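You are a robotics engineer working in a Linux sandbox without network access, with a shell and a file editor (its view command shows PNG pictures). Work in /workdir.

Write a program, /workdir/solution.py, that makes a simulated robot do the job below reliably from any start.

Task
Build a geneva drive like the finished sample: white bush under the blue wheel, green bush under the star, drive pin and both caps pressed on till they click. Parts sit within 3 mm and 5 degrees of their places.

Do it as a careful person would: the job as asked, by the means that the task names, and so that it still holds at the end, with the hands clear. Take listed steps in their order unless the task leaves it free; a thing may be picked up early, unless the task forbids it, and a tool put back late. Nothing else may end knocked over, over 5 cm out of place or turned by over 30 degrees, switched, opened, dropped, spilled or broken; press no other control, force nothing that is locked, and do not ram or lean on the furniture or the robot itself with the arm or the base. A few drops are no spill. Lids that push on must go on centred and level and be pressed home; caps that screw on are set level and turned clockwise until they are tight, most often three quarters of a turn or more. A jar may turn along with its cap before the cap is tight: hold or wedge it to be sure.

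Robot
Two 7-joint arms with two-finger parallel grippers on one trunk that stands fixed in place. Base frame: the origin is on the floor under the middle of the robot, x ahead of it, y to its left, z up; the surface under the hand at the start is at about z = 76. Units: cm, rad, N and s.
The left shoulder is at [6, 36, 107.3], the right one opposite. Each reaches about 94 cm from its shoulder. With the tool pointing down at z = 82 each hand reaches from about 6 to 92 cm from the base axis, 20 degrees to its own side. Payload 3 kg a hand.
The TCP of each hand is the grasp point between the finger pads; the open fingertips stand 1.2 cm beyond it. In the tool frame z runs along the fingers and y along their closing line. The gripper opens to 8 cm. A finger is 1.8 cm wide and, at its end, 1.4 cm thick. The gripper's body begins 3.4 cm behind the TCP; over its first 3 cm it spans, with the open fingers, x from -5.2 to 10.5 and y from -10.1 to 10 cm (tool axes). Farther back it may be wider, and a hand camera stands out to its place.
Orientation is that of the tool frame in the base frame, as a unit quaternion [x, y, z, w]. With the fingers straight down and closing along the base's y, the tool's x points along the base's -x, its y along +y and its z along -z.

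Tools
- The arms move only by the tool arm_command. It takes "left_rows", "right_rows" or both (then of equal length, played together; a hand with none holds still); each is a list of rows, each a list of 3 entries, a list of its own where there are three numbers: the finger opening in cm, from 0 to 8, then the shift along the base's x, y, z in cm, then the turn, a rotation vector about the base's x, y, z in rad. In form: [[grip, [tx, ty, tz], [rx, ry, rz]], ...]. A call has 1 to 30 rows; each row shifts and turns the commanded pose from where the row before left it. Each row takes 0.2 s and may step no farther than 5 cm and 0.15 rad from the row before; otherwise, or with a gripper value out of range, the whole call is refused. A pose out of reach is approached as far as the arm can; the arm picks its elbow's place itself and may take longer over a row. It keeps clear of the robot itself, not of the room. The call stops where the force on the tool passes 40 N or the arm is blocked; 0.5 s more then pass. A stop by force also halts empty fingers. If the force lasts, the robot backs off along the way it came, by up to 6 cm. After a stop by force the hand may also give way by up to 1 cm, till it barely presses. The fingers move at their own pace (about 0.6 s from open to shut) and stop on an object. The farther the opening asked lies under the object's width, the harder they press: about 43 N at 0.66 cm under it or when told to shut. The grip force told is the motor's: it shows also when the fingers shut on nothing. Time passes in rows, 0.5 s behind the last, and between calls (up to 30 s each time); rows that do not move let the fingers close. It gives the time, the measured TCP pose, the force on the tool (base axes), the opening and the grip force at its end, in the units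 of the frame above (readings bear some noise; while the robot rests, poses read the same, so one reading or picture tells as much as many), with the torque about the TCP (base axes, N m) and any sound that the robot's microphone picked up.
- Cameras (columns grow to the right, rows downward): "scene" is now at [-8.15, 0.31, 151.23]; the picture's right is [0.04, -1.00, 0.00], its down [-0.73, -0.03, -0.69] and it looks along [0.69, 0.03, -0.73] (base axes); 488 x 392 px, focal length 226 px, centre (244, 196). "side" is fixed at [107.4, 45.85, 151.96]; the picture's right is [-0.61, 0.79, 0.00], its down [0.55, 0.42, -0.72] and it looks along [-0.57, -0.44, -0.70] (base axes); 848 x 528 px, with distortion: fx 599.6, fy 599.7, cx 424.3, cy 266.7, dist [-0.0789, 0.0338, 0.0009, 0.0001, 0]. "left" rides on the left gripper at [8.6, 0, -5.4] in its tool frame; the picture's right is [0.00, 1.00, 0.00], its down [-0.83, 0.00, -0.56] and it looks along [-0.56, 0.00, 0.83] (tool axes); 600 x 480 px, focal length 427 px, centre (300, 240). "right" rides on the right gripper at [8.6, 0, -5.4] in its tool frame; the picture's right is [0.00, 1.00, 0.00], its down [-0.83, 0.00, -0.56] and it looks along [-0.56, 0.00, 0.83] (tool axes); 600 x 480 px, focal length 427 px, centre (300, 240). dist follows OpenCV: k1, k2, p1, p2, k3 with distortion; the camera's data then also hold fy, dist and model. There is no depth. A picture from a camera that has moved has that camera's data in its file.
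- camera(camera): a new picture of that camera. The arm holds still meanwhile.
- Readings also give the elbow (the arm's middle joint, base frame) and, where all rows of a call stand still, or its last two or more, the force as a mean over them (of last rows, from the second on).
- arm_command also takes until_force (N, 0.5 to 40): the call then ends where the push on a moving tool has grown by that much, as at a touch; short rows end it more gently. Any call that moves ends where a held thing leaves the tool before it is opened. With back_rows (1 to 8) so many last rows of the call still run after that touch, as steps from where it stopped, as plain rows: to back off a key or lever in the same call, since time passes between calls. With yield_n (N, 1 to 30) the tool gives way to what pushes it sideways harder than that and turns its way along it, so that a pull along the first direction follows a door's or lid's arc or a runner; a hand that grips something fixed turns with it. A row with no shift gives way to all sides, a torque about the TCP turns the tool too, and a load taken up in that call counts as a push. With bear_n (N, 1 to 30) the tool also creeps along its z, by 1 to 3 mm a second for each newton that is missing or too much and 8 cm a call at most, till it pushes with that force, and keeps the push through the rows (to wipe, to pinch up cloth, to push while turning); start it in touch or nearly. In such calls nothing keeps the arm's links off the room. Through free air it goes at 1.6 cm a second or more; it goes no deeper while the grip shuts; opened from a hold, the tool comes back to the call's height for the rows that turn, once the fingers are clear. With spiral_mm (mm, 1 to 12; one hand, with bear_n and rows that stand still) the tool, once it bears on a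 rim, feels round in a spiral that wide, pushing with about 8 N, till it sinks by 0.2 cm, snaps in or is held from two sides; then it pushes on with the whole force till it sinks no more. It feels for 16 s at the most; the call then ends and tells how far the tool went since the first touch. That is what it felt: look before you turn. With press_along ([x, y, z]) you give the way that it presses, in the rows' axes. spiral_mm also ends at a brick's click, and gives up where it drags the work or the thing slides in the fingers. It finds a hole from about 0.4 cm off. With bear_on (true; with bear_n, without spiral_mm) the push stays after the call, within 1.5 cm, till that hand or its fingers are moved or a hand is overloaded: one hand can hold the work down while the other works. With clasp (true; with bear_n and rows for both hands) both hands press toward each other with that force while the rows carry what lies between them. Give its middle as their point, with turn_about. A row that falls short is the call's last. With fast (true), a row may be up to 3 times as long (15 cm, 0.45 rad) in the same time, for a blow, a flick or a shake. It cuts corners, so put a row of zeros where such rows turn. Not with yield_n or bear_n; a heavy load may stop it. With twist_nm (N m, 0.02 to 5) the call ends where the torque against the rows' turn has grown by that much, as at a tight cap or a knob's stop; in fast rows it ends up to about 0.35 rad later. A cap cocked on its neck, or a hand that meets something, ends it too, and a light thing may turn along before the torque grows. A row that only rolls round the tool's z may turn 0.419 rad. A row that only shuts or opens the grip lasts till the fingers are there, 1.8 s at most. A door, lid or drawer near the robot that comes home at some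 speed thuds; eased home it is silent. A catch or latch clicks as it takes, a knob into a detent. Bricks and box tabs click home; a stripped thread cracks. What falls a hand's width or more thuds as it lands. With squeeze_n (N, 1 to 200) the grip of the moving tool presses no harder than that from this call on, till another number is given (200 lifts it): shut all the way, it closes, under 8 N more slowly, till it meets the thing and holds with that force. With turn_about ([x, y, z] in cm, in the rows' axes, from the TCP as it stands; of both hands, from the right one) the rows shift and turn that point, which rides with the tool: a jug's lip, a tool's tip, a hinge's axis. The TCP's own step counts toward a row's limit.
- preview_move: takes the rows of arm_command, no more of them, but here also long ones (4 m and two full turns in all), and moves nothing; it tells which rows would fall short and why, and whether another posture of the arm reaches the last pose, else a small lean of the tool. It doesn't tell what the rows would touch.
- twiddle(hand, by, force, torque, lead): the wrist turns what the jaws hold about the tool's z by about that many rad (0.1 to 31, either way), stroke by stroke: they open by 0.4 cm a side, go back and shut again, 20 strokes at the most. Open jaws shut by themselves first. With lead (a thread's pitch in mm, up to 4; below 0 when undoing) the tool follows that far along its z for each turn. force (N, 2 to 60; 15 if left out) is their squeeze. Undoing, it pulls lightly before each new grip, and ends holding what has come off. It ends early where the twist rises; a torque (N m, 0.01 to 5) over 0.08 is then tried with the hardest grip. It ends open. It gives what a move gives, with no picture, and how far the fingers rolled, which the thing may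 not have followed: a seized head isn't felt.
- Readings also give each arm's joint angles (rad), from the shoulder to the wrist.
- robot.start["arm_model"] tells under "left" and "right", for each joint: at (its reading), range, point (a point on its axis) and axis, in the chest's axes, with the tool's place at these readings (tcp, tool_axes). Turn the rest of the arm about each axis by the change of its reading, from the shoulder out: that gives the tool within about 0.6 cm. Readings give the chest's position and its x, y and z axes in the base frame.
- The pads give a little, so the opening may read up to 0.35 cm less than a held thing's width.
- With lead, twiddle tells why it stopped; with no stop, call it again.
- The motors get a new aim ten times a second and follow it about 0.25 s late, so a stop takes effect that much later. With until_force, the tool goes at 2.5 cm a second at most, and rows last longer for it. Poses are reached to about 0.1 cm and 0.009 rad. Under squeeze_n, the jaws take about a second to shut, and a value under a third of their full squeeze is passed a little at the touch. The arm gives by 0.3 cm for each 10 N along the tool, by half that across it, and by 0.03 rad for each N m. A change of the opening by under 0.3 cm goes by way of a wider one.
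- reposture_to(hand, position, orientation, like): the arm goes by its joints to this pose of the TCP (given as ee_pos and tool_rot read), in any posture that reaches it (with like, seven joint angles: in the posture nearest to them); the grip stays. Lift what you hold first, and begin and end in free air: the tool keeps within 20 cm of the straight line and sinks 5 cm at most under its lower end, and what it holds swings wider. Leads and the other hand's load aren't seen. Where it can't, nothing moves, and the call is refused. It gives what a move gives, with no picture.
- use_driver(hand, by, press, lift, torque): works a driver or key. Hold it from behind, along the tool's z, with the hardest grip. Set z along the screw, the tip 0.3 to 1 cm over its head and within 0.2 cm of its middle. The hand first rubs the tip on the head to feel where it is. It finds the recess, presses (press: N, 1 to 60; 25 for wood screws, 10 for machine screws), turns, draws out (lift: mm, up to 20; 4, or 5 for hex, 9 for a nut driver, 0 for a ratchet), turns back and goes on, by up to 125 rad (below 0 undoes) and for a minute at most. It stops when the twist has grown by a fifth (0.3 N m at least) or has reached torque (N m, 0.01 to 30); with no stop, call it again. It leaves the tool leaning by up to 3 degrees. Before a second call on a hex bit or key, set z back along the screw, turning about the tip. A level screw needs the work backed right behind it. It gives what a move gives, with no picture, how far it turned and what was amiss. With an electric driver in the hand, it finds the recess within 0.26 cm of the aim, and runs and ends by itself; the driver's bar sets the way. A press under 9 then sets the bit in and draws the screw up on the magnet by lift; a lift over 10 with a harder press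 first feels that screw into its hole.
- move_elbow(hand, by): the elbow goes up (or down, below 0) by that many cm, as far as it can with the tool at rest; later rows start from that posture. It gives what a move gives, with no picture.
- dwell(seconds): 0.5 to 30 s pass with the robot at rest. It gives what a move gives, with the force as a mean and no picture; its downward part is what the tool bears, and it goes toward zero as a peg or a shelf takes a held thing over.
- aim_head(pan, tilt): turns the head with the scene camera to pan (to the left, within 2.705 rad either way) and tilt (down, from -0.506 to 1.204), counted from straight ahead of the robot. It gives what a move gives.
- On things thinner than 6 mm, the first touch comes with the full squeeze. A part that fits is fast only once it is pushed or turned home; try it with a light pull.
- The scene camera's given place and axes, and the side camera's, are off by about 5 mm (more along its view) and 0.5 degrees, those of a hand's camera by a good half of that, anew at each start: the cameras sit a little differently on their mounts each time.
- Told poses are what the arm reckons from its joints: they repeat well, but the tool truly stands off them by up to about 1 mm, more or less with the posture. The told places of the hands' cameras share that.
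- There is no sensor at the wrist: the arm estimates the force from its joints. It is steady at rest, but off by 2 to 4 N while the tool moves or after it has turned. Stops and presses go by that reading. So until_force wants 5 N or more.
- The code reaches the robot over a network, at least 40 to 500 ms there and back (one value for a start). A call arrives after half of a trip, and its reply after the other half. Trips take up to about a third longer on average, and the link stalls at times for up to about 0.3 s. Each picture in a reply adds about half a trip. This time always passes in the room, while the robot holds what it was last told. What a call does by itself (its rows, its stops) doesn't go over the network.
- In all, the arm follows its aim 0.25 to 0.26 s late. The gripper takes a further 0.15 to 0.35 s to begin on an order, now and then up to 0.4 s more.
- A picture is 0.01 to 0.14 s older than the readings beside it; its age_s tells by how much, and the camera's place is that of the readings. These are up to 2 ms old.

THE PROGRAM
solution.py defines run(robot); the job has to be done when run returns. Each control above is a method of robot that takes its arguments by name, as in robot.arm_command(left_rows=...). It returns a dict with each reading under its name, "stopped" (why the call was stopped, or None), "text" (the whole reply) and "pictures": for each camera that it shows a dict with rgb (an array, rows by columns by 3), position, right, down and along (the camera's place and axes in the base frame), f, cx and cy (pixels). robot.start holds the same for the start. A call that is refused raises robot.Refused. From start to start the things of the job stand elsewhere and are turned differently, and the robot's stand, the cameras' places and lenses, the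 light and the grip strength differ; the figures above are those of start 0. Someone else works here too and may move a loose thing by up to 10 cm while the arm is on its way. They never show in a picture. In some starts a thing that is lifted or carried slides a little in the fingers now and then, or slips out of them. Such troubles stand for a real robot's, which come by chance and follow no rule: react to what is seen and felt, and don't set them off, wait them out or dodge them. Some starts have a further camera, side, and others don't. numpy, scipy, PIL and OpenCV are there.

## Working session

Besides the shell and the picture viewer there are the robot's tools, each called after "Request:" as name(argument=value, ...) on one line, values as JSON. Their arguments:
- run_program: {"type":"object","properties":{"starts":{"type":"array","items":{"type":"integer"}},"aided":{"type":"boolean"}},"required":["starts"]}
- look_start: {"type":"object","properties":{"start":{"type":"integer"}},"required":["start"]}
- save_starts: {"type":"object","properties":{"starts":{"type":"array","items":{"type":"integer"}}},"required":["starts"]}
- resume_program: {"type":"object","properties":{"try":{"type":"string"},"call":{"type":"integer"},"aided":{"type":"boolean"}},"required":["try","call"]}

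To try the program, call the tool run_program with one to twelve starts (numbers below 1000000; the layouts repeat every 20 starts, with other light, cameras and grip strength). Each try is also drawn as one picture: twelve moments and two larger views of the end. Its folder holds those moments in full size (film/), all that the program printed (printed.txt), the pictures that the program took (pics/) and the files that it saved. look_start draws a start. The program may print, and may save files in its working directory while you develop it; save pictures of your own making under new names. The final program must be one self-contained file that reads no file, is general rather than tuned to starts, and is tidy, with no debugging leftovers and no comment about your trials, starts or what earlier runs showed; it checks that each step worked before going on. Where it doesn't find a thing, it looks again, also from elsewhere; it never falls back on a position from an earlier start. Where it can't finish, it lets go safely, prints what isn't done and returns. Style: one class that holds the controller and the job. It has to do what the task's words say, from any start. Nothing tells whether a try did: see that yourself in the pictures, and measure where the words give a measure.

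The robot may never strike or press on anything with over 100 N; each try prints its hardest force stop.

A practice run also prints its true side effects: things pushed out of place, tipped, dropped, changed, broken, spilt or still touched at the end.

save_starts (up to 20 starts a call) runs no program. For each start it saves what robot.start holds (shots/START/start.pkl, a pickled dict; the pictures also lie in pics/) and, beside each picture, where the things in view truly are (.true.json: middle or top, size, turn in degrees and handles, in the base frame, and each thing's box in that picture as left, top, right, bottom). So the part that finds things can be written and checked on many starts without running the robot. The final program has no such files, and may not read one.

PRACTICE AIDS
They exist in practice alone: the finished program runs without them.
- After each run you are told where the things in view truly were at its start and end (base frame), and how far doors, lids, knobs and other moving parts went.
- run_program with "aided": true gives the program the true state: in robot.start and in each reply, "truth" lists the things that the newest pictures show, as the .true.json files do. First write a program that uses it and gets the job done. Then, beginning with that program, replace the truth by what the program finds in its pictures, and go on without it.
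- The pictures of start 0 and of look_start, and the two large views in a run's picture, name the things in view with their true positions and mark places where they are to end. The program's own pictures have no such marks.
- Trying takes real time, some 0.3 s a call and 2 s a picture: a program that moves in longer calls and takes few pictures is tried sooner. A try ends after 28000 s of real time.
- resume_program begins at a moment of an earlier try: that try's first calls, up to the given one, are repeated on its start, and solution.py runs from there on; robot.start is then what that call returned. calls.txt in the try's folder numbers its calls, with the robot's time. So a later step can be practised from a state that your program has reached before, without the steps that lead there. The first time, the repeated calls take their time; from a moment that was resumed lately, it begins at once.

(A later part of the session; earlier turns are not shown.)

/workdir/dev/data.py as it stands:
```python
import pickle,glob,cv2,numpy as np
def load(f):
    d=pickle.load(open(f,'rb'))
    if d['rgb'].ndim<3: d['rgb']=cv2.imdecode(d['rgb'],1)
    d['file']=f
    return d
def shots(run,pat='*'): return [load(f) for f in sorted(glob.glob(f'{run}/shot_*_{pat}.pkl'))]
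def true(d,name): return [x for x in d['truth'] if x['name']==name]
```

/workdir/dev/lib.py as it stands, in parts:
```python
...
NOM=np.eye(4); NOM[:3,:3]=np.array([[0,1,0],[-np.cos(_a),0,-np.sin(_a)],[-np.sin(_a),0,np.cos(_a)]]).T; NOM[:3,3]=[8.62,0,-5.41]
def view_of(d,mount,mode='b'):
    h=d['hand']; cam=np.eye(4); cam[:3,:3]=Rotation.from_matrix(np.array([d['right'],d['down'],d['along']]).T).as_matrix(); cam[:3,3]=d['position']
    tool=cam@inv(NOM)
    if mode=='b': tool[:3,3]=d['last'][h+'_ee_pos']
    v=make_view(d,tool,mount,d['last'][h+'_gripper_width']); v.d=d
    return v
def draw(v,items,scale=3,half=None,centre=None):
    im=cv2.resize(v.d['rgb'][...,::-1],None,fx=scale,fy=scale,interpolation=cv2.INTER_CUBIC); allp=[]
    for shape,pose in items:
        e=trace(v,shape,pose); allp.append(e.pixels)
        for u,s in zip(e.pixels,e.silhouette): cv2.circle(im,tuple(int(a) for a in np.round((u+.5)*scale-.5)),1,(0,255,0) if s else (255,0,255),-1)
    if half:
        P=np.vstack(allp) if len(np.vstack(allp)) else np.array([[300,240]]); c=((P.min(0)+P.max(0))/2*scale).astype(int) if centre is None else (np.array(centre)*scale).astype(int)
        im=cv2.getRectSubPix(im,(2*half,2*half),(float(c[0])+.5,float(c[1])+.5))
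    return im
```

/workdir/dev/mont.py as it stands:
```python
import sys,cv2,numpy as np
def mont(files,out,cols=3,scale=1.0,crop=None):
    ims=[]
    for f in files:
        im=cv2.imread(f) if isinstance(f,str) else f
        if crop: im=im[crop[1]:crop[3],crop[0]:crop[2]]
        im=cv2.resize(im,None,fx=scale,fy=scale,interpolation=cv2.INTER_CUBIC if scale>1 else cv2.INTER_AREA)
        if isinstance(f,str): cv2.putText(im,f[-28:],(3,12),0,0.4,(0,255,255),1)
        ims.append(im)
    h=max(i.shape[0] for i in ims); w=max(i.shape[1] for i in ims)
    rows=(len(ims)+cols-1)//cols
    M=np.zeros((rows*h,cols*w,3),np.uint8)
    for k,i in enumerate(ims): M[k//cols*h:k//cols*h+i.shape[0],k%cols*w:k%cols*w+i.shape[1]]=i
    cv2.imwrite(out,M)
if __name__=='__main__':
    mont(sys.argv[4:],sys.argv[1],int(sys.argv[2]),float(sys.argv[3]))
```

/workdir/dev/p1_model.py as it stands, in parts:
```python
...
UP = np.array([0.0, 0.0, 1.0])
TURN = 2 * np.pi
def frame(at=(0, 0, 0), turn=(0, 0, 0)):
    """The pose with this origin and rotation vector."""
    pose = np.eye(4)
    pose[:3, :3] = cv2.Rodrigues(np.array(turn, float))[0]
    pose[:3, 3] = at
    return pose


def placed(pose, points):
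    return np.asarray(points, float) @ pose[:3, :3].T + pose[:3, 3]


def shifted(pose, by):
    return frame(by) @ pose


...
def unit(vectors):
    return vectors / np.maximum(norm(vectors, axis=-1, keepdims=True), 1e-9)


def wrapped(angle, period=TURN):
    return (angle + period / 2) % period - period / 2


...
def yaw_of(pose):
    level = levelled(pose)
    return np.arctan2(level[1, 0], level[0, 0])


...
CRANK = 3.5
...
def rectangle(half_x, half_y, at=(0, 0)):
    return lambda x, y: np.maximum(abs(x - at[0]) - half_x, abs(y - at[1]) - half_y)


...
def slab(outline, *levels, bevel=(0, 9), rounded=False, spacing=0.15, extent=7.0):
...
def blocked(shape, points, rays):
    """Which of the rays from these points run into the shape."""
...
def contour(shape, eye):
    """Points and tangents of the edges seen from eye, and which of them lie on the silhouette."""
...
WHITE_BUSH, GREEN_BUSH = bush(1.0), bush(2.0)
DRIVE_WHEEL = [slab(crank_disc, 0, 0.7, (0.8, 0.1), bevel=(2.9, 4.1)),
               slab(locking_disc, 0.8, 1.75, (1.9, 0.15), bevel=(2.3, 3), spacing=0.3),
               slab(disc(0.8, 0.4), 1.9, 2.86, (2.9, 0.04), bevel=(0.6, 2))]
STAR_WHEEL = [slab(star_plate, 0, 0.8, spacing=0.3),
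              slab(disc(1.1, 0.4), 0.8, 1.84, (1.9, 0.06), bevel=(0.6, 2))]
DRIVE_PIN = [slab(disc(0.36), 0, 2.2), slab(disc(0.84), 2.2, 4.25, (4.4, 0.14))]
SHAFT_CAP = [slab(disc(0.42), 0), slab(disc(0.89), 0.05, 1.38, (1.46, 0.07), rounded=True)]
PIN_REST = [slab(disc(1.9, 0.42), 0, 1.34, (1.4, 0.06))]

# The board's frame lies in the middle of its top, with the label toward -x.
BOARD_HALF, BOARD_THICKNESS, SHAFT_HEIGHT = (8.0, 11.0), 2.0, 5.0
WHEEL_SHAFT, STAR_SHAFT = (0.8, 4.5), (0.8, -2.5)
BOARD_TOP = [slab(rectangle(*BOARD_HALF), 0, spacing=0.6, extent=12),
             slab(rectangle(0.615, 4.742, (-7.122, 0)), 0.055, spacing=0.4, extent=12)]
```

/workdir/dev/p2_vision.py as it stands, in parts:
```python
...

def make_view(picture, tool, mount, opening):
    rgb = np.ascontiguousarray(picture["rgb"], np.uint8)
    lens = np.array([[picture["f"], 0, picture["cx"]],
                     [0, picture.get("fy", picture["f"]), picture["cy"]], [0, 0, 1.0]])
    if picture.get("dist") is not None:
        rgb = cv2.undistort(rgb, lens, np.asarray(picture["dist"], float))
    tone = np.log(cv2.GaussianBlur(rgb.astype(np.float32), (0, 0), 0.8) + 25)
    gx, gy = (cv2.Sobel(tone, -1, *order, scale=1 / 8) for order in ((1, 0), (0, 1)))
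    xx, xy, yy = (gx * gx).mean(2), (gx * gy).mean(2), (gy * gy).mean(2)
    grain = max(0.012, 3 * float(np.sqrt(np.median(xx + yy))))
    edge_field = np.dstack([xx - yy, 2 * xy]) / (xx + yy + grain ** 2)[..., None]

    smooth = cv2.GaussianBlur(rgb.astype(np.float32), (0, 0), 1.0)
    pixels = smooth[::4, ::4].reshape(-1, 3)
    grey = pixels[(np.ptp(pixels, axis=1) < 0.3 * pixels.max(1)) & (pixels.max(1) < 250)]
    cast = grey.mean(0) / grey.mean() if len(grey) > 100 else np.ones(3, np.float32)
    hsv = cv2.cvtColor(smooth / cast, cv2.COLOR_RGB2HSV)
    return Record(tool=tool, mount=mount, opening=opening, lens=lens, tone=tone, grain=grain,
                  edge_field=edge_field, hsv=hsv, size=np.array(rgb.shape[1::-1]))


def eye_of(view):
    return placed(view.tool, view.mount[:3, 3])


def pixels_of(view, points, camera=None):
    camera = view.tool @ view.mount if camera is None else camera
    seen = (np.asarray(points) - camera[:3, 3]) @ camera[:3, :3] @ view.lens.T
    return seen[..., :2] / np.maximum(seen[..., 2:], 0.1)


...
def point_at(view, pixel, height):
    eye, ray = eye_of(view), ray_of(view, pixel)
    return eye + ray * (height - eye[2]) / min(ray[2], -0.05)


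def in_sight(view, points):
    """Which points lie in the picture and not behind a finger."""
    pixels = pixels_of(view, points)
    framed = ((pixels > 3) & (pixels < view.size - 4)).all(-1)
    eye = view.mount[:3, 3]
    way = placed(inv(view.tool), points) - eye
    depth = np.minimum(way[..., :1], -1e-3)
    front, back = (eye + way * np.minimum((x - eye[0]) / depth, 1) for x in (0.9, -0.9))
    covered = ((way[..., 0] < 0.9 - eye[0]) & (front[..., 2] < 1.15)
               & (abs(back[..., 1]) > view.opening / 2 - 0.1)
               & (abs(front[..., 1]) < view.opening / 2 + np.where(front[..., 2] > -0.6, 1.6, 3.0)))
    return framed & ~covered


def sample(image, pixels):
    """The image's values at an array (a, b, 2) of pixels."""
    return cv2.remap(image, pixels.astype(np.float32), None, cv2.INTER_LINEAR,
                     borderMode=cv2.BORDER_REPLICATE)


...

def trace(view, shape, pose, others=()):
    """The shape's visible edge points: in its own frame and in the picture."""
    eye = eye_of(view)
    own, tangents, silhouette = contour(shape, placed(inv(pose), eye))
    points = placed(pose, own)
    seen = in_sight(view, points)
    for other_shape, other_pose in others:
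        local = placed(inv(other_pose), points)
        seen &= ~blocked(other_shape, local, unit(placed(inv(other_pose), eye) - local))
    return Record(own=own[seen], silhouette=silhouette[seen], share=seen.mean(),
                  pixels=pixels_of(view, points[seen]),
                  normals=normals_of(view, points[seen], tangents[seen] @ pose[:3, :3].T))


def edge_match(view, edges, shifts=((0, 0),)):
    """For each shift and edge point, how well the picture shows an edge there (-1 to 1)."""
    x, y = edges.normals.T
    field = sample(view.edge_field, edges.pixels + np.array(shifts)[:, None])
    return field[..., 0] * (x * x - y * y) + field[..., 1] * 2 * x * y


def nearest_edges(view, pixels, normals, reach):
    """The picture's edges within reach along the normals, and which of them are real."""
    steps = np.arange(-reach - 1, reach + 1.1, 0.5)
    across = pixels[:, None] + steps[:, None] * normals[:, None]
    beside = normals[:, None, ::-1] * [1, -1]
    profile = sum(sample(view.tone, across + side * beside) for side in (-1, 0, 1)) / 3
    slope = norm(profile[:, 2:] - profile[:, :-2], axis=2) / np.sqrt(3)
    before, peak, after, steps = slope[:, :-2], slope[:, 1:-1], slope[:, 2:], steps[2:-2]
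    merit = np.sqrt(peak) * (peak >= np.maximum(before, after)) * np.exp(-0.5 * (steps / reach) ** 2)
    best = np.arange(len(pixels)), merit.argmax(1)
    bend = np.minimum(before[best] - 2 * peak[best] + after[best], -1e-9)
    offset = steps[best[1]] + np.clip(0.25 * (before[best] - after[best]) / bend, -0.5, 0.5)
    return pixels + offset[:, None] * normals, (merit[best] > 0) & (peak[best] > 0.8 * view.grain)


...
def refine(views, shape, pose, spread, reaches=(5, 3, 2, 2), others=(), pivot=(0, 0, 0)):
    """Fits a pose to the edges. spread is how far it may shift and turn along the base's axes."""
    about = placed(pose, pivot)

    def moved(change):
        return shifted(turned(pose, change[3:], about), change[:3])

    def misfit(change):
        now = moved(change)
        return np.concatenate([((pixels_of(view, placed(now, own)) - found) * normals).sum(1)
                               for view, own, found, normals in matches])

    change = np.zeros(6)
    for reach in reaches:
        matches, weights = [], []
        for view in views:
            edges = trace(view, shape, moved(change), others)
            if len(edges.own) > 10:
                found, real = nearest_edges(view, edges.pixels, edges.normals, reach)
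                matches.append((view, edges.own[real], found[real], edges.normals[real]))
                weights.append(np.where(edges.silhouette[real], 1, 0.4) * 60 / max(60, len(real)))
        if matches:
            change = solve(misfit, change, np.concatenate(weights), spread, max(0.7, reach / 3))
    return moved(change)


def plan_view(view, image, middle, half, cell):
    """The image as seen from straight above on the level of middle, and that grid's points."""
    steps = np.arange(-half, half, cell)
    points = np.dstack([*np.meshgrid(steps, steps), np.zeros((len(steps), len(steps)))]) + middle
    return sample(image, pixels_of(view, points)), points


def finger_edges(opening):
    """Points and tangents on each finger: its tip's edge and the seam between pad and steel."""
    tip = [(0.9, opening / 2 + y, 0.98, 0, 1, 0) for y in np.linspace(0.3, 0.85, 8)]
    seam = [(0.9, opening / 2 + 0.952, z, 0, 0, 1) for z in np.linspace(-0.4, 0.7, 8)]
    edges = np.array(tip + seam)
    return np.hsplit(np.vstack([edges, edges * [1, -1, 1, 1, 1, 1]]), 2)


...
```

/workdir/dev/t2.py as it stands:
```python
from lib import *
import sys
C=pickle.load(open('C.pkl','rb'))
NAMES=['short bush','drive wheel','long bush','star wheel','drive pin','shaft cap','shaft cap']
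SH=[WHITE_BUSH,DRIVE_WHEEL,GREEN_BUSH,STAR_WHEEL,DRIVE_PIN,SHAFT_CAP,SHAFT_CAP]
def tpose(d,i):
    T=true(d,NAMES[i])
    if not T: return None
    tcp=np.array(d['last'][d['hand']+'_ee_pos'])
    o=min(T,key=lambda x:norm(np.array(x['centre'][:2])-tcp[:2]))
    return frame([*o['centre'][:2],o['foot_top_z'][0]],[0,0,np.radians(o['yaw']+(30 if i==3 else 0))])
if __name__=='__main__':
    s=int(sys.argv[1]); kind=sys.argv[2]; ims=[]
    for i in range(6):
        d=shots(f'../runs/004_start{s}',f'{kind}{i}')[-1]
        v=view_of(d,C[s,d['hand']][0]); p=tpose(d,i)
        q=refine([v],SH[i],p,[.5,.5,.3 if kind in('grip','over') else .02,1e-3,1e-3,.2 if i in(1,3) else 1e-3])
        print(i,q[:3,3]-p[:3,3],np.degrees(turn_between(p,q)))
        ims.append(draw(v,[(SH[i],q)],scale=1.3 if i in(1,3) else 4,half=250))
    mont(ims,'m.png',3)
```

View /workdir/dev/m.png

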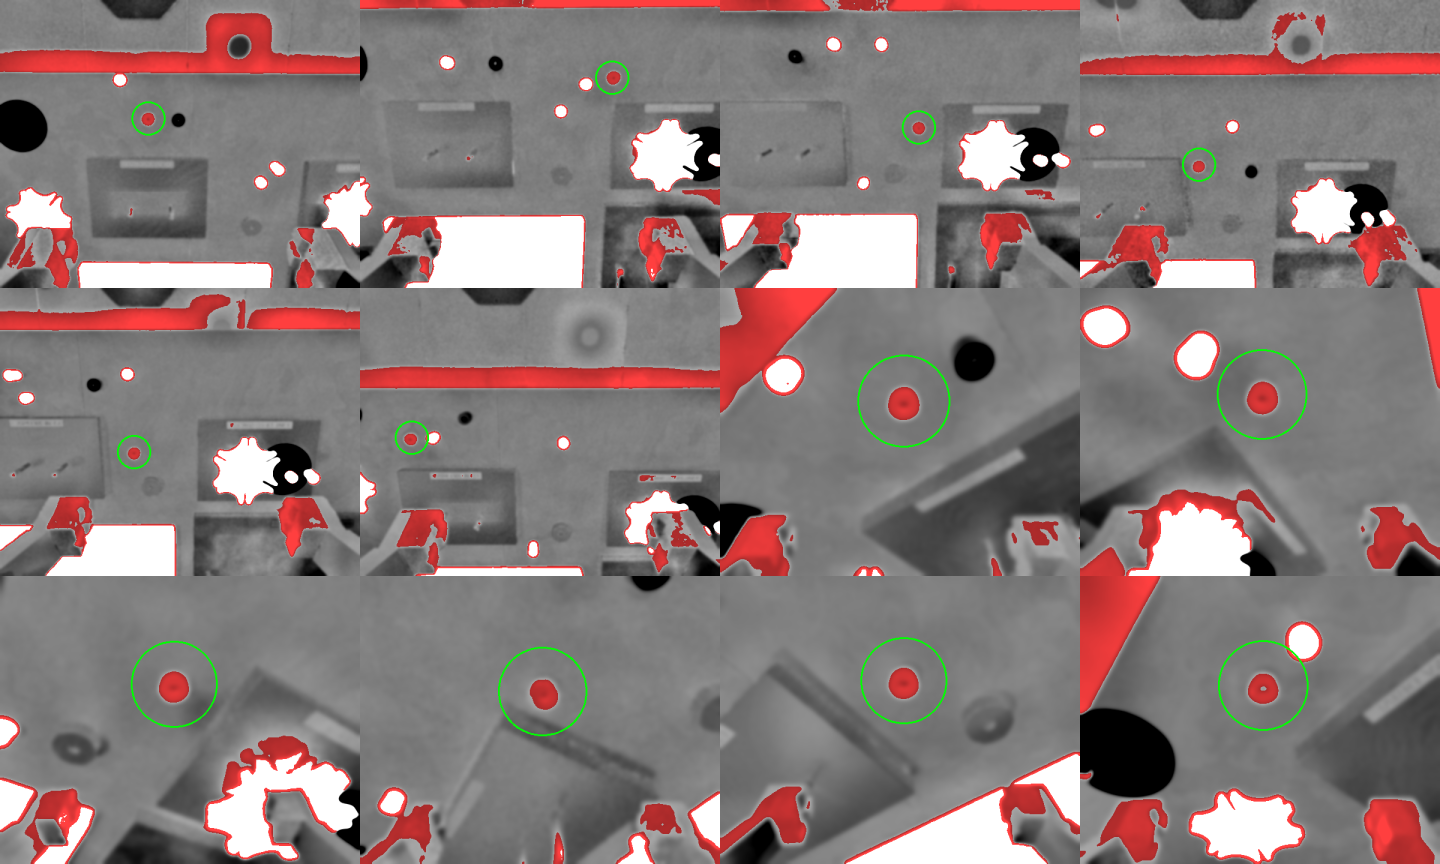

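```bash
cd /workdir/dev; python - <<'E'
s=open('p1_model.py').read()
a=s.index("# The board's frame lies")
s=s[:a]+'''# The board's frame lies in the middle of its top, with the label toward -x.
BOARD_HALF, BOARD_THICKNESS, SHAFT_HEIGHT = (8.0, 11.0), 2.0, 5.0
WHEEL_SHAFT, STAR_SHAFT = (0.8, 4.5), (0.8, -2.5)
LABEL = rectangle(0.615, 4.742, (-7.122, 0))
BOARD_TOP = [slab(rectangle(*BOARD_HALF), 0, spacing=0.6, extent=12),
             slab(LABEL, 0.055, spacing=0.4, extent=12)]


def thing(name, shape, colour, symmetry=0.0, **details):
    """A loose thing. Its pose is None while it isn't known, and its symmetry 0 if it is round."""
    painted = [layer for layer in shape if layer.radius > 0.5]
    inner = np.vstack([np.c_[layer.xy - 0.3 * layer.outward, np.full(len(layer.xy), height)]
                       for layer in painted for height in layer.heights[[0, -1]] + [0.3, -0.2]])
    radius, (bottom, top) = painted[0].radius, painted[0].heights[[0, -1]]
    return Record(name=name, shape=shape, colour=colour, symmetry=symmetry, inner=inner,
                  radius=radius, height=shape[-1].heights[-1], middle=UP * (bottom + top) / 2,
                  width=2 * shape[-1].radius, pose=None, fitted=False, **details)


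def parts_in_order():
    """The parts with their seats on the board.

    grip is the height on a part that the pads hold, and ledge the one that the fingertips stay
    above. A part engages at entry above its seat, and may be let go at one of drops above it.
    """
    def part(name, shape, colour, seat, grip, ledge, yaw=0.0, symmetry=0.0, entry=None, drops=(0,),
             clicks=False):
        return thing(name, shape, colour, symmetry, seat=frame(seat, UP * yaw), grip=grip, ledge=ledge,
                     entry=entry or SHAFT_HEIGHT - seat[2], drops=drops, clicks=clicks, clicked=False)

    pin_hole = (WHEEL_SHAFT[0], WHEEL_SHAFT[1] + CRANK)
    slides = (0.2, 0.6, 2.0, 3.5)
    return [
        part("white bush", WHITE_BUSH, "cream", (*WHEEL_SHAFT, 0.05), 0.6, 0.0, drops=slides),
        part("blue wheel", DRIVE_WHEEL, "blue", (*WHEEL_SHAFT, 1.05), 2.45, 1.9, TURN / 4, TURN),
        part("green bush", GREEN_BUSH, "green", (*STAR_SHAFT, 0.05), 1.2, 0.55, drops=slides),
        part("star", STAR_WHEEL, "orange", (*STAR_SHAFT, 2.05), 1.45, 0.8, symmetry=TURN / 6),
        part("drive pin", DRIVE_PIN, "red", (*pin_hole, 1.2), 3.4, 2.25, entry=0.7, clicks=True),
        part("wheel's cap", SHAFT_CAP, "yellow", (*WHEEL_SHAFT, 4.1), 0.8, 0.05, clicks=True),
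        part("star's cap", SHAFT_CAP, "yellow", (*STAR_SHAFT, 4.1), 0.8, 0.05, clicks=True)]
'''
open('p1_model.py','w').write(s)
s=open('p2_vision.py').read()
a=s.index("def make_view"); b=s.index("def eye_of")
s=s[:a]+'''HUES = {"blue": (226, 16), "green": (135, 28), "orange": (13, 9), "red": (-1, 9), "yellow": (46, 9)}


def blurred(image, sigma):
    return cv2.GaussianBlur(image.astype(np.float32), (0, 0), sigma)


def edge_field(tone, least):
    """The edges' doubled directions, of length 1 where they are clear, and the picture's grain."""
    gx, gy = (cv2.Sobel(tone, -1, *order, scale=1 / 8) for order in ((1, 0), (0, 1)))
    xx, xy, yy = (gx * gx).mean(2), (gx * gy).mean(2), (gy * gy).mean(2)
    grain = max(least, 3 * float(np.sqrt(np.median(xx + yy))))
    return np.dstack([xx - yy, 2 * xy]) / (xx + yy + grain ** 2)[..., None], grain


def colour_masks(rgb, scale):
    """A mask for each colour. Cream and slate are a little warmer and cooler than the table."""
    smooth = blurred(rgb, max(1.2, 0.07 * scale))
    pixels = smooth[::4, ::4].reshape(-1, 3)
    grey = pixels[(np.ptp(pixels, axis=1) < 0.3 * pixels.max(1)) & (pixels.max(1) < 250)]
    cast = grey.mean(0) / grey.mean() if len(grey) > 100 else np.ones(3, np.float32)
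    hue, saturation, value = cv2.split(cv2.cvtColor(smooth / cast, cv2.COLOR_RGB2HSV))
    masks = {name: (abs(wrapped(hue - middle, 360)) < half)
             & (saturation > (0.15 if name == "green" else 0.3)) for name, (middle, half) in HUES.items()}
    pale = saturation < 0.25
    warmth = np.log((smooth[..., 0] + 25) / (smooth[..., 2] + 25))
    weight, window = pale * (value / 255) ** 4 + np.float32(1e-7), (int(9 * scale),) * 2
    warmth -= cv2.blur(warmth * weight, window) / cv2.blur(weight, window)
    masks.update(cream=pale & (warmth > 0.035), slate=pale & (warmth < -0.02))
    return {name: mask.astype(np.uint8) for name, mask in masks.items()}


def make_view(picture, tool, mount, opening, table):
    rgb = np.ascontiguousarray(picture["rgb"], np.uint8)
    lens = np.array([[picture["f"], 0, picture["cx"]],
                     [0, picture.get("fy", picture["f"]), picture["cy"]], [0, 0, 1.0]])
    if picture.get("dist") is not None:
        rgb = cv2.undistort(rgb, lens, np.asarray(picture["dist"], float))
    view = Record(tool=tool, mount=mount, opening=opening, lens=lens, size=np.array(rgb.shape[1::-1]))
    view.scale = float(picture["f"] / (eye_of(view)[2] - table))
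    view.tone = np.log(blurred(rgb, 0.8) + 25)
    view.grain = edge_field(view.tone, 0.012)[1]
    sigma = max(0.8, 0.05 * view.scale)
    view.edge_field = edge_field(np.log(blurred(rgb, sigma) + 25), 0.01 / sigma)[0]
    view.masks = colour_masks(rgb, view.scale)
    return view


'''+s[b:]
s=s.replace('''def trace(view, shape, pose, others=()):
    """The shape's visible edge points: in its own frame and in the picture."""
    eye = eye_of(view)
    own, tangents, silhouette = contour(shape, placed(inv(pose), eye))
    points = placed(pose, own)
    seen = in_sight(view, points)
    for other_shape, other_pose in others:
        local = placed(inv(other_pose), points)
        seen &= ~blocked(other_shape, local, unit(placed(inv(other_pose), eye) - local))
''','''def trace(view, shape, pose, others=()):
    """The shape's visible edge points: in its own frame and in the picture."""
    own, tangents, silhouette = contour(shape, placed(inv(pose), eye_of(view)))
    points = placed(pose, own)
    seen = in_sight(view, points, others)
''')
s=s.replace('''def in_sight(view, points):
    """Which points lie in the picture and not behind a finger."""''','''def in_sight(view, points, others=()):
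    """Which points lie in the picture, and neither behind a finger nor behind other things."""''')
s=s.replace('''    return framed & ~covered
''','''    for other in others:
        local = placed(inv(other.pose), np.vstack([points, eye_of(view)]))
        covered |= blocked(other.shape, local[:-1], unit(local[-1] - local[:-1]))
    return framed & ~covered
''')
a=s.index("def plan_view"); b=s.index("def finger_edges")
s=s[:a]+s[b:]
open('p2_vision.py','w').write(s)
E
cat > p3_finding.py <<'E'


# ----------------------------------------------------------------------------------- finding

RECOGNISED = 0.4


def find_board(view, height, built):
    """The pose of the bare board or of the built sample, both dark with a label; else None."""
    cell = 0.4
    steps = np.arange(-100, 101) * cell
    points = np.dstack([*np.meshgrid(steps, steps), np.zeros((201, 201))])
    points += point_at(view, view.size / 2, height)
    pixels, seen = pixels_of(view, points), in_sight(view, points)
    plan = sample(blurred(view.tone.min(2), 1.5), pixels)
    plan[~seen] = np.median(plan[seen])
    coloured = sample(view.masks["orange"] | view.masks["yellow"], pixels).astype(np.float32)
    allowed = seen & ((cv2.blur(coloured, (31, 31)) > 0.1) == built)

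    def contrast(light, dark):
        return cv2.filter2D(plan, -1, light / light.sum() - dark / dark.sum())

    best, pose = 0.15, None
    offsets = np.dstack([*np.meshgrid(steps[60:141], steps[60:141]), np.zeros((81, 81))])
    for yaw in np.arange(120) * TURN / 120:
        x, y, _ = np.moveaxis(placed(frame(turn=-yaw * UP), offsets), -1, 0)
        contrasts = [contrast(LABEL(x, y) < 0, LABEL(x - 1.5, y) < 0)]
        for sign, (across, along, (half, length)) in product((1, -1), ((x, y, BOARD_HALF),
                                                                       (y, x, BOARD_HALF[::-1]))):
            strip = (abs(sign * across - half) < 1.2) & (abs(along) < length)
            contrasts.append(contrast(strip & (sign * across > half), strip & (sign * across < half)))
        merit = allowed * np.maximum(contrasts, 0).prod(0) ** (1 / len(contrasts))
        if merit.max() > best:
            best, pose = merit.max(), frame(points.reshape(-1, 3)[merit.argmax()], yaw * UP)
    return pose


def patches(view, item):
    """The middles of the patches of the thing's colour and about its size, the largest first."""
    brush = cv2.getStructuringElement(cv2.MORPH_ELLIPSE, (int(0.2 * view.scale) * 2 + 1,) * 2)
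    mask = cv2.morphologyEx(view.masks[item.colour], cv2.MORPH_OPEN, brush)
    _, _, stats, middles = cv2.connectedComponentsWithStats(mask)
    sizes = stats[1:, cv2.CC_STAT_AREA] / (item.radius * view.scale) ** 2
    return [middles[1 + i] for i in np.argsort(-sizes) if 0.3 < sizes[i] < 14]


def likeness(views, item, pose, others=()):
    """How well the edges and colours bear out that the thing has this pose (0 to 1)."""
    marks = []
    for view in views:
        edges = trace(view, item.shape, pose, others)
        inner = placed(pose, item.inner)
        inner = inner[in_sight(view, inner, others)]
        if edges.share > 0.3 and len(inner):
            coloured = sample(view.masks[item.colour], pixels_of(view, inner)[None]).mean()
            marks.append(edge_mark(view, edges)[0] * min(1, 0.5 + 1.25 * coloured))
    return np.mean(marks) if marks else 0.0


def slid_to_fit(view, item, pose, reach):
    """The best edge mark within reach of the pose on its level, and the pose that has it."""
    edges = trace(view, item.shape, pose)
    if edges.share < 0.3:
        return 0.0, pose
    steps = np.arange(-reach, reach + 0.01, 0.1) * view.scale
    shifts = np.array(list(product(steps, steps)))
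    marks = edge_mark(view, edges, shifts)
    middle = placed(pose, item.middle)
    found = point_at(view, pixels_of(view, middle) + shifts[marks.argmax()], middle[2])
    return marks.max(), shifted(pose, found - middle)


def best_of(marked):
    return max(marked, key=lambda pair: pair[0])


def spun_to_fit(view, item, pose, reach=0.1):
    """The best mark and pose among the turns of a wheel about its own axis."""
    return best_of(slid_to_fit(view, item, pose @ frame(turn=UP * spin), reach)
                   for spin in np.arange(0, item.symmetry, 0.06))


def find_standing(view, item, level, others=()):
    """The poses in which such a thing is seen to stand upright on this level."""
    spread = [0.5, 0.5, 0.01, 1e-4, 1e-4, 0.1 if item.symmetry else 1e-4]
    guesses = [frame(point_at(view, pixel, level + item.middle[2]) - item.middle)
               for pixel in patches(view, item)[:12]]
    if item.pose is not None:
        guesses.insert(0, frame([*item.pose[:2, 3], level]))
    found = []
    for pose in guesses:
        if any(norm(pose[:2, 3] - known[:2, 3]) < 1.5 * item.radius for known in found):
            continue
        if item.symmetry:
            pose = best_of(slid_to_fit(view, item, pose @ frame(turn=UP * spin), 1.5)
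                           for spin in np.arange(10) * item.symmetry / 10)[1]
            pose = spun_to_fit(view, item, refine([view], item.shape, pose, spread, (4, 2)))[1]
        else:
            pose = slid_to_fit(view, item, pose, 0.9)[1]
        pose = refine([view], item.shape, pose, spread, (3, 2, 2), others)
        if likeness([view], item, pose, others) > RECOGNISED:
            found.append(pose)
    return found
E
python - <<'E'
s=open('/workdir/dev/p2_vision.py').read()
a=s.index("def edge_match"); b=s.index("def nearest_edges")
s=s[:a]+'''def edge_mark(view, edges, shifts=((0, 0),)):
    """For each shift of the edge points, how well the picture shows such edges (-1 to 1)."""
    x, y = edges.normals.T
    field = sample(view.edge_field, edges.pixels + np.array(shifts)[:, None])
    return np.average(field[..., 0] * (x * x - y * y) + field[..., 1] * 2 * x * y, 1, edges.weights)


'''+s[b:]
s=s.replace("silhouette=silhouette[seen], share=seen.mean(),","weights=np.where(silhouette[seen], 1, 0.4), share=seen.mean(),")
s=s.replace("np.where(edges.silhouette[real], 1, 0.4) * 60","edges.weights[real] * 60")
open('/workdir/dev/p2_vision.py','w').write(s)
s=open('/workdir/dev/lib.py').read()
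s=s.replace("d['last'][h+'_gripper_width'])","d['last'][h+'_gripper_width'],76.)").replace("zip(e.pixels,e.silhouette)","zip(e.pixels,e.weights>.5)")
open('/workdir/dev/lib.py','w').write(s)
E
cat > t7.py <<'E'
from t2 import *
import time,lib
P=parts_in_order()[:6]+[thing('pin rest',PIN_REST,'slate')]; N=NAMES[:6]+['pin rest']
lib.RECOGNISED=.2
for s in (0,1,3,9,11,17):
    print('start',s)
    for d in shots(f'../runs/004_start{s}',sys.argv[1]):
        v=view_of(d,C[s,d['hand']][0]); b=C[s,d['hand']][1]; t=time.time(); out=[]
        if 'survey' in sys.argv[1]:
          for built in (0,1):
            q=find_board(v,78,built); out.append('B- ' if q is None else 'B%s %.0f'%((q[:2,3]-b[:2,3]).round(1),np.degrees(yaw_of(q))))
        for p,n in zip(P,N):
            T=[x for x in true(d,n) if x['foot_top_z'][0]<76.3 and trace(v,p.shape,frame([*x['centre'][:2],76])).share>.6]
            for q in find_standing(v,p,76):
                m=[x for x in true(d,n) if norm(q[:2,3]-x['centre'][:2])<.6]; L=likeness([v],p,q)
                if m:
                    T=[x for x in T if x is not m[0]]
                    out.append('%s %.2f e%.2f'%(p.colour[:3],L,norm(q[:2,3]-m[0]['centre'][:2]))+(' y%.0f'%np.degrees(wrapped(yaw_of(q)-np.radians(m[0]['yaw']+(30 if p.symmetry<2 else 0)),p.symmetry)) if p.symmetry else ''))
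                elif L>.3: out.append('FALSE-%s %.2f %s'%(p.colour[:3],L,(q[:2,3]-b[:2,3]).round()))
            out+=['MISS-'+p.colour for x in T]
        print(' ',d['file'][-8:-4],'%.1fs'%(time.time()-t),*out,sep='|')
E
python t7.py survey
```

```text
start 0
 |rvey|3.9s|B[-0.4 -0.1] 0|B- |cre 0.91 e0.11|FALSE-cre 0.37 [-1. 37.]|blu 0.86 e0.19 y0|gre 0.95 e0.06|ora 0.84 e0.22 y1|FALSE-ora 0.65 [ 4. 41.]|red 0.88 e0.07|FALSE-red 0.33 [-0. 34.]|yel 0.84 e0.21|yel 0.87 e0.10|FALSE-sla 0.64 [-27.  15.]|FALSE-sla 0.77 [ 6. 20.]
 |rvey|3.4s|B[ -6.3 -22.9] 63|B[ 10.1 -17.7] -87|cre 0.77 e0.10|blu 0.87 e0.07 y1|ora 0.83 e0.04 y0|yel 0.87 e0.18|FALSE-sla 0.48 [-28. -17.]|FALSE-sla 0.34 [-28. -14.]
start 1
 |rvey|3.5s|B[-0.4  0.5] 0|B[22.   4.9] 0|cre 0.88 e0.06|FALSE-cre 0.49 [  7. -18.]|FALSE-cre 0.47 [-14.   0.]|FALSE-blu 0.43 [ 2. 47.]|gre 0.88 e0.10|FALSE-ora 0.59 [ 3. 40.]|red 0.95 e0.10|FALSE-red 0.36 [23. 15.]|yel 0.83 e0.13|FALSE-yel 0.73 [ 3. 41.]|yel 0.85 e0.14|FALSE-yel 0.86 [ 3. 49.]|sla 0.58 e0.04
 |rvey|3.7s|B[-0.  -0.3] 0|B[ 24.  -12.7] 174|blu 0.87 e0.08 y0|gre 0.85 e0.18|ora 0.81 e0.16 y-0|yel 0.84 e0.09
start 3
 |rvey|3.9s|B- |B[22.5 14.4] 6|cre 0.88 e0.09|FALSE-cre 0.52 [-17.  10.]|FALSE-cre 0.36 [ 8. 14.]|FALSE-blu 0.44 [ 2. 46.]|gre 0.84 e0.02|FALSE-ora 0.56 [ 3. 39.]|FALSE-red 0.37 [23. 15.]|FALSE-red 0.74 [ 2. 50.]|red 0.92 e0.06|FALSE-red 0.31 [-1. 33.]|yel 0.61 e0.49|FALSE-yel 0.77 [ 3. 48.]|FALSE-yel 0.51 [ 3. 40.]|yel 0.75 e0.25|FALSE-sla 0.34 [-15.   5.]|MISS-slate
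 |rvey|3.7s|B[-0.3 -0.1] 0|B[22.1 -3.7] 0|blu 0.91 e0.04 y0|gre 0.85 e0.05|ora 0.78 e0.03 y-0|yel 0.92 e0.01|yel 0.89 e0.05|FALSE-sla 0.33 [ 23. -50.]
start 9
 |rvey|3.9s|B- |B[-0.4 40. ] -177|cre 0.74 e0.03|FALSE-cre 0.39 [-14.  21.]|FALSE-cre 0.38 [-13.  -4.]|FALSE-blu 0.42 [ 3. 46.]|gre 0.86 e0.05|FALSE-ora 0.55 [ 4. 39.]|FALSE-red 0.68 [ 3. 50.]|FALSE-yel 0.73 [ 5. 47.]|yel 0.82 e0.09|FALSE-yel 0.58 [ 5. 39.]|yel 0.76 e0.30|FALSE-sla 0.34 [ 7. 31.]|FALSE-sla 0.39 [14. 61.]|FALSE-sla 0.52 [-28.  33.]|MISS-slate
 |rvey|3.8s|B[1.5 0.1] 180|B[13.1  1.7] 180|cre 0.81 e0.21|FALSE-cre 0.53 [-14.  -4.]|FALSE-cre 0.43 [-13.  21.]|blu 0.78 e0.09 y-1|ora 0.74 e0.10 y-1|red 0.70 e0.33|yel 0.83 e0.27|yel 0.78 e0.32|FALSE-sla 0.56 [-27.   2.]|sla 0.74 e0.31
start 11
 |rvey|3.7s|B[17.9 38.6] 0|B[-0.1 40.2] -177|cre 0.83 e0.05|FALSE-blu 0.46 [ 3. 46.]|gre 0.89 e0.09|FALSE-ora 0.62 [ 3. 39.]|red 0.91 e0.08|FALSE-red 0.73 [ 3. 50.]|yel 0.87 e0.02|FALSE-yel 0.75 [ 4. 47.]|yel 0.85 e0.10|FALSE-yel 0.72 [ 4. 39.]|FALSE-sla 0.33 [ 7. 31.]|MISS-slate
 |rvey|3.6s|B[1.4 0.2] 180|B[19.8 -2.2] -168|cre 0.86 e0.11|FALSE-cre 0.44 [-24.   2.]|FALSE-cre 0.33 [-7.  4.]|blu 0.94 e0.07 y-1|gre 0.94 e0.05|ora 0.77 e0.11 y-0|red 0.90 e0.06|yel 0.88 e0.21|yel 0.81 e0.24|sla 0.72 e0.12
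start 17
 |rvey|3.3s|B[ 9.8 25.4] -159|B[-1.8 39. ] 6|cre 0.77 e0.07|FALSE-blu 0.45 [ 2. 47.]|gre 0.87 e0.09|red 0.80 e0.03|yel 0.85 e0.18|yel 0.85 e0.24|FALSE-sla 0.37 [ 7. 31.]|FALSE-sla 0.71 [ 6. 20.]
 |rvey|3.5s|B[ 4.2 -5. ] 84|B[-11.8 -21.8] 57|cre 0.84 e0.06|FALSE-cre 0.48 [-14.  -4.]|blu 0.87 e0.07 y-1|gre 0.93 e0.12|ora 0.81 e0.09 y-0|yel 0.87 e0.03
```

```bash
cd /workdir/dev; python - <<'E'
s=open('p3_finding.py').read()
a=s.index("RECOGNISED = "); b=s.index("def patches")
s=s[:a]+'''RECOGNISED = 0.5


def level_grid(count, cell):
    steps = np.arange(-count, count + 1) * cell
    return np.dstack([*np.meshgrid(steps, steps), np.zeros((len(steps),) * 2)])


def find_board(view, height, built):
    """The pose of the bare board or of the built sample, both dark with a label; else None."""
    points = level_grid(80, 0.5) + point_at(view, view.size / 2, height)
    pixels, seen = pixels_of(view, points), in_sight(view, points)
    plan = sample(blurred(view.tone.min(2), 1.5), pixels)
    plan[~seen] = np.median(plan[seen])
    blue = sample(view.masks["blue"], pixels).astype(np.float32)
    allowed = seen & ((cv2.blur(blue, (33, 33)) > 0.03) == built)

    def contrast(light, dark):
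        return cv2.filter2D(plan, -1, light / light.sum() - dark / dark.sum())

    best, pose = 0.15, None
    for yaw in np.arange(120) * TURN / 120:
        x, y, _ = np.moveaxis(placed(frame(turn=-yaw * UP), level_grid(31, 0.5)), -1, 0)
        label = LABEL(x, y) < 0
        contrasts = [contrast(label, LABEL(x - 1.5, y) < 0),
                     contrast(label, ~label & (LABEL(x, y / 2) < 0))]
        for across, along, half, length in ((x, y, *BOARD_HALF), (y, x, *BOARD_HALF[::-1])):
            for out in (across - half, -across - half):
                strip = (abs(out) < 1.2) & (abs(along) < length)
                contrasts.append(contrast(strip & (out > 0), strip & (out < 0)))
        merit = allowed * np.maximum(contrasts, 0).prod(0) ** (1 / len(contrasts))
        if merit.max() > best:
            best, pose = merit.max(), frame(points.reshape(-1, 3)[merit.argmax()], yaw * UP)
    if pose is None:
        return None
    pose = refine([view], BOARD_TOP, pose, [1, 1, 1, 1e-4, 1e-4, 0.05], (8, 5, 3, 2))
    edges = trace(view, BOARD_TOP, pose)
    return pose if edges.share > 0.6 and edge_mark(view, edges)[0] > RECOGNISED else None


'''+s[b:]
s=s.replace("min(1, 0.5 + 1.25 * coloured)","min(1, 0.4 + 2 * coloured)")
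open('p3_finding.py','w').write(s)
s=open('p2_vision.py').read()
s=s.replace("    pale = saturation < 0.25\n","    pale = cv2.dilate(saturation, np.ones((5, 5))) < 0.25\n")
open('p2_vision.py','w').write(s)
s=open('t7.py').read()
s=s.replace("lib.RECOGNISED=.2","").replace("(q[:2,3]-b[:2,3]).round(1),np","(q[:3,3]-b[:3,3]).round(1),np").replace("            for q in find_standing(v,p,76):","            lib.RECOGNISED=.3; Q=find_standing(v,p,76); lib.RECOGNISED=.5\n            for q in Q:\n                if q[1,3]-b[1,3]>32: continue")
open('t7.py','w').write(s)
E
python t7.py survey; python t7.py 'far?'
```

```text
start 0
 |rvey|3.6s|B[ 0.1 -0.   0. ] 0|B- |cre 0.91 e0.11|blu 0.86 e0.19 y0|gre 0.95 e0.06|ora 0.84 e0.22 y1|red 0.88 e0.07|yel 0.84 e0.21|yel 0.87 e0.10|FALSE-sla 0.64 [-27.  15.]|FALSE-sla 0.77 [ 6. 20.]
 |rvey|3.2s|B- |B- |cre 0.77 e0.10|blu 0.87 e0.07 y1|ora 0.83 e0.04 y0|yel 0.87 e0.18|FALSE-sla 0.48 [-28. -17.]|FALSE-sla 0.35 [-28. -14.]
start 1
 |rvey|3.4s|B- |B- |cre 0.88 e0.06|gre 0.88 e0.10|red 0.95 e0.10|FALSE-red 0.37 [23. 15.]|yel 0.83 e0.13|yel 0.85 e0.14|sla 0.66 e0.04
 |rvey|3.5s|B[-0.  -0.3  0.4] -0|B- |blu 0.87 e0.08 y0|gre 0.85 e0.18|ora 0.81 e0.16 y-0|yel 0.84 e0.09
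start 3
 |rvey|3.5s|B- |B[ 0.4 39.7  0.3] -0|cre 0.88 e0.09|gre 0.84 e0.02|FALSE-red 0.37 [23. 15.]|red 0.92 e0.06|yel 0.61 e0.49|yel 0.75 e0.25|MISS-slate
 |rvey|3.3s|B- |B- |blu 0.91 e0.04 y0|gre 0.85 e0.05|ora 0.78 e0.03 y-0|yel 0.92 e0.01|yel 0.89 e0.05|FALSE-sla 0.33 [ 23. -50.]
start 9
 |rvey|3.4s|B- |B- |cre 0.74 e0.03|gre 0.86 e0.05|yel 0.82 e0.09|yel 0.76 e0.30|FALSE-sla 0.33 [ 7. 31.]|MISS-slate
 |rvey|3.4s|B- |B- |cre 0.81 e0.21|blu 0.78 e0.09 y-1|ora 0.74 e0.10 y-1|red 0.70 e0.33|yel 0.83 e0.27|yel 0.78 e0.32|FALSE-sla 0.64 [-27.   2.]|sla 0.74 e0.31
start 11
 |rvey|3.4s|B- |B[ 0.5 40.   0.2] -0|cre 0.83 e0.05|gre 0.89 e0.09|red 0.91 e0.08|yel 0.87 e0.02|yel 0.85 e0.10|FALSE-sla 0.33 [ 7. 31.]|MISS-slate
 |rvey|3.2s|B- |B- |cre 0.86 e0.11|FALSE-cre 0.44 [-24.   2.]|FALSE-cre 0.33 [-7.  4.]|blu 0.94 e0.07 y-1|gre 0.94 e0.05|ora 0.77 e0.11 y-0|red 0.90 e0.06|yel 0.88 e0.21|yel 0.81 e0.24|sla 0.72 e0.12
start 17
 |rvey|3.1s|B- |B- |cre 0.77 e0.07|gre 0.87 e0.09|red 0.80 e0.03|yel 0.85 e0.18|yel 0.85 e0.24|FALSE-sla 0.37 [ 7. 31.]|FALSE-sla 0.71 [ 6. 20.]
 |rvey|3.0s|B- |B- |cre 0.84 e0.06|blu 0.87 e0.07 y-1|gre 0.93 e0.12|ora 0.81 e0.09 y-0|yel 0.87 e0.03
start 0
 |far0|0.1s|cre 0.83 e0.06|gre 0.94 e0.08|yel 0.93 e0.05
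 |far1|0.6s|blu 0.89 e0.05 y1
 |far2|0.5s|FALSE-blu 0.45 [5. 3.]|gre 0.93 e0.05|yel 0.94 e0.04
 |far3|0.5s|FALSE-gre 0.43 [1. 1.]|ora 0.83 e0.07 y0
 |far4|0.1s|red 0.83 e0.06|yel 0.65 e0.08|sla 0.79 e0.07
 |far5|0.1s|yel 0.93 e0.08|FALSE-sla 0.52 [ -6. -10.]
 |far6|0.6s|FALSE-blu 0.36 [3. 3.]|FALSE-red 0.59 [4. 3.]|yel 0.90 e0.04|sla 0.83 e0.05
start 1
 |far0|0.3s|cre 0.87 e0.05|red 0.90 e0.05|yel 0.92 e0.08
 |far1|0.6s|blu 0.88 e0.01 y-1|yel 0.95 e0.09
 |far2|0.6s|FALSE-cre 0.41 [-25.   7.]|FALSE-blu 0.54 [6. 1.]|gre 0.85 e0.08|yel 0.94 e0.01
 |far3|0.3s|ora 0.84 e0.09 y-0
 |far4|0.3s|red 0.77 e0.13|yel 0.88 e0.11
 |far5|0.1s|yel 0.89 e0.12|sla 0.72 e0.09
 |far5|0.1s|yel 0.91 e0.07|sla 0.68 e0.04
 |far6|0.6s|FALSE-cre 0.37 [ 1. -7.]|FALSE-blu 0.30 [3. 6.]|yel 0.88 e0.04
start 3
 |far0|0.3s|cre 0.88 e0.01|yel 0.75 e0.11|sla 0.83 e0.03
 |far1|0.6s|blu 0.85 e0.07 y2|FALSE-sla 0.31 [-7. -9.]
 |far2|0.6s|FALSE-cre 0.39 [-18.  10.]|FALSE-blu 0.52 [4. 3.]|gre 0.84 e0.04|yel 0.94 e0.02
 |far3|0.3s|ora 0.84 e0.05 y0
 |far4|0.1s|red 0.84 e0.06
 |far5|0.8s|FALSE-blu 0.71 [-0.  3.]|yel 0.83 e0.03|MISS-slate
 |far6|0.1s|yel 0.91 e0.06
 |far6|0.5s|FALSE-blu 0.54 [3. 7.]|FALSE-red 0.41 [ 6. 10.]|yel 0.85 e0.04
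start 9
 |far0|0.1s|cre 0.68 e0.07|gre 0.51 e0.53|red 0.68 e0.12|yel 0.89 e0.20|sla 0.73 e0.06
 |far1|0.8s|blu 0.88 e0.07 y-1|ora 0.87 e0.12 y-1|yel 0.77 e0.36
 |far2|0.4s|gre 0.90 e0.05|sla 0.75 e0.08
 |far2|0.3s|gre 0.91 e0.01|yel 0.88 e0.16|sla 0.74 e0.12
 |far3|0.3s|FALSE-cre 0.32 [ -4. -24.]|ora 0.84 e0.02 y-1
 |far4|1.1s|FALSE-blu 0.34 [-1.  5.]|red 0.70 e0.04|sla 0.51 e0.23|FALSE-sla 0.31 [20. -6.]
 |far5|0.8s|FALSE-blu 0.42 [4. 8.]|FALSE-ora 0.37 [ 6. -0.]|yel 0.90 e0.12
 |far6|0.1s|yel 0.88 e0.07
start 11
 |far0|0.2s|cre 0.84 e0.04|sla 0.88 e0.01
 |far1|0.7s|FALSE-cre 0.40 [-35. -12.]|blu 0.87 e0.05 y-1
 |far2|0.6s|FALSE-blu 0.42 [5. 1.]|gre 0.89 e0.04|yel 0.90 e0.05|yel 0.92 e0.07|FALSE-sla 0.45 [ 4. 11.]
 |far2|0.6s|FALSE-blu 0.87 [4. 2.]|gre 0.90 e0.02|red 0.84 e0.01|yel 0.90 e0.04|yel 0.92 e0.08|FALSE-sla 0.31 [-31.  12.]
 |far3|0.3s|FALSE-gre 0.59 [2. 0.]|ora 0.88 e0.03 y-0|FALSE-sla 0.42 [ 24. -20.]
 |far4|0.6s|FALSE-blu 0.44 [3. 7.]|red 0.87 e0.03|yel 0.87 e0.11
 |far5|0.8s|FALSE-cre 0.35 [-6. -4.]|yel 0.89 e0.03
 |far6|0.1s|yel 0.91 e0.04|FALSE-sla 0.40 [-7. 10.]
start 17
 |far0|0.8s|cre 0.80 e0.05|blu 0.84 e0.05 y-30|ora 0.77 e0.07 y0|yel 0.87 e0.06
 |far1|0.8s|FALSE-cre 0.34 [-25. -19.]|blu 0.86 e0.00 y-0|ora 0.80 e0.09 y0|yel 0.91 e0.09
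 |far2|0.6s|FALSE-blu 0.56 [4. 6.]|gre 0.92 e0.14|red 0.64 e0.32|yel 0.86 e0.12|yel 0.89 e0.17|MISS-slate
 |far3|0.3s|ora 0.87 e0.11 y-0|FALSE-sla 0.61 [ 23. -36.]
 |far4|0.9s|red 0.81 e0.06|FALSE-red 0.31 [27. 14.]
 |far4|0.9s|FALSE-blu 0.35 [2. 3.]|red 0.72 e0.14
 |far5|0.1s|FALSE-cre 0.37 [-2. -2.]|FALSE-red 0.41 [-3. -3.]|yel 0.92 e0.04|FALSE-sla 0.37 [-4.  2.]
 |far6|0.6s|FALSE-blu 0.41 [4. 1.]|FALSE-red 0.57 [10.  2.]|yel 0.92 e0.03|sla 0.87 e0.08
```

```bash
cd /workdir/dev; cat > t8.py <<'E'
from t2 import *
import lib
lib.RECOGNISED=-1
ims=[]
for s in (0,1,3,9,11,17):
    for d in shots(f'../runs/004_start{s}','survey'):
        v=view_of(d,NOM.copy()); b=C[s,d['hand']][1]
        for built in (0,1):
            q=find_board(v,78,built)
            t=shifted(b,[.5*built,40*built,0]); t=refine([v],BOARD_TOP,t,[1,1,1,1e-4,1e-4,.05],(8,5,3,2)); e=trace(v,BOARD_TOP,t)
            print(s,d['hand'],built,'true share %.2f'%e.share,edge_mark(v,e) if e.share>.1 else '',None if q is None else ((q[:3,3]-b[:3,3]).round(1),round(np.degrees(yaw_of(q))),edge_mark(v,trace(v,BOARD_TOP,q))))
            if (s,d['hand'],built) in((1,'left',0),(9,'right',0),(11,'right',0)): ims.append(draw(v,[(BOARD_TOP,t)],2,280))
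mont(ims,'m.png',3)
E
python t8.py
```

```text
0 left 0 true share 0.97 [0.967] (array([0.1, 0.2, 0.8]), 0, array([0.967]))
0 left 1 true share 0.34 [0.788] None
0 right 0 true share 0.52 [0.905] None
0 right 1 true share 0.00  (array([ -5.5, -23. ,   0. ]), -58, array([0.029]))
1 left 0 true share 1.00 [0.889] None
1 left 1 true share 0.80 [0.87] (array([-0.1, 39. , -0. ]), 0, array([0.833]))
1 right 0 true share 0.96 [0.838] (array([-0.5, -0.1,  0.3]), 0, array([0.837]))
1 right 1 true share 0.00  (array([-17.5, -10. ,   0.1]), 169, array([0.122]))
3 left 0 true share 0.94 [0.921] (array([22.5, 14.2, -0.9]), 3, array([0.54]))
3 left 1 true share 1.00 [0.722] (array([ 0.4, 39.4, -0.5]), 0, array([0.756]))
3 right 0 true share 1.00 [0.894] (array([-0.5,  0.3,  0.4]), 0, array([0.893]))
3 right 1 true share 0.00  (array([-15.7,  -8.2,  -0.1]), 147, array([0.039]))
9 left 0 true share 0.67 [0.936] (array([ 8.6, 37. , -0.5]), -92, array([0.087]))
9 left 1 true share 0.89 [0.837] (array([ 7.9, 36.9,  1.1]), -92, array([0.213]))
9 right 0 true share 0.93 [0.935] None
9 right 1 true share 0.00  None
11 left 0 true share 0.78 [0.861] None
11 left 1 true share 1.00 [0.782] (array([ 0.4, 40.3, -0.3]), 0, array([0.781]))
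11 right 0 true share 1.00 [0.947] None
11 right 1 true share 0.00  (array([ -8.6, -15.6,  -0.5]), -87, array([-0.03]))
17 left 0 true share 0.84 [0.904] (array([3.6, 6.2, 0.4]), -79, array([0.248]))
17 left 1 true share 0.75 [0.823] (array([-1.3, 39.8, -0.9]), 2, array([0.429]))
17 right 0 true share 0.84 [0.873] (array([  0.6, -14.1,   0.6]), 14, array([0.084]))
17 right 1 true share 0.00  (array([-11.5, -22. ,  -0.4]), -67, array([0.05]))
```

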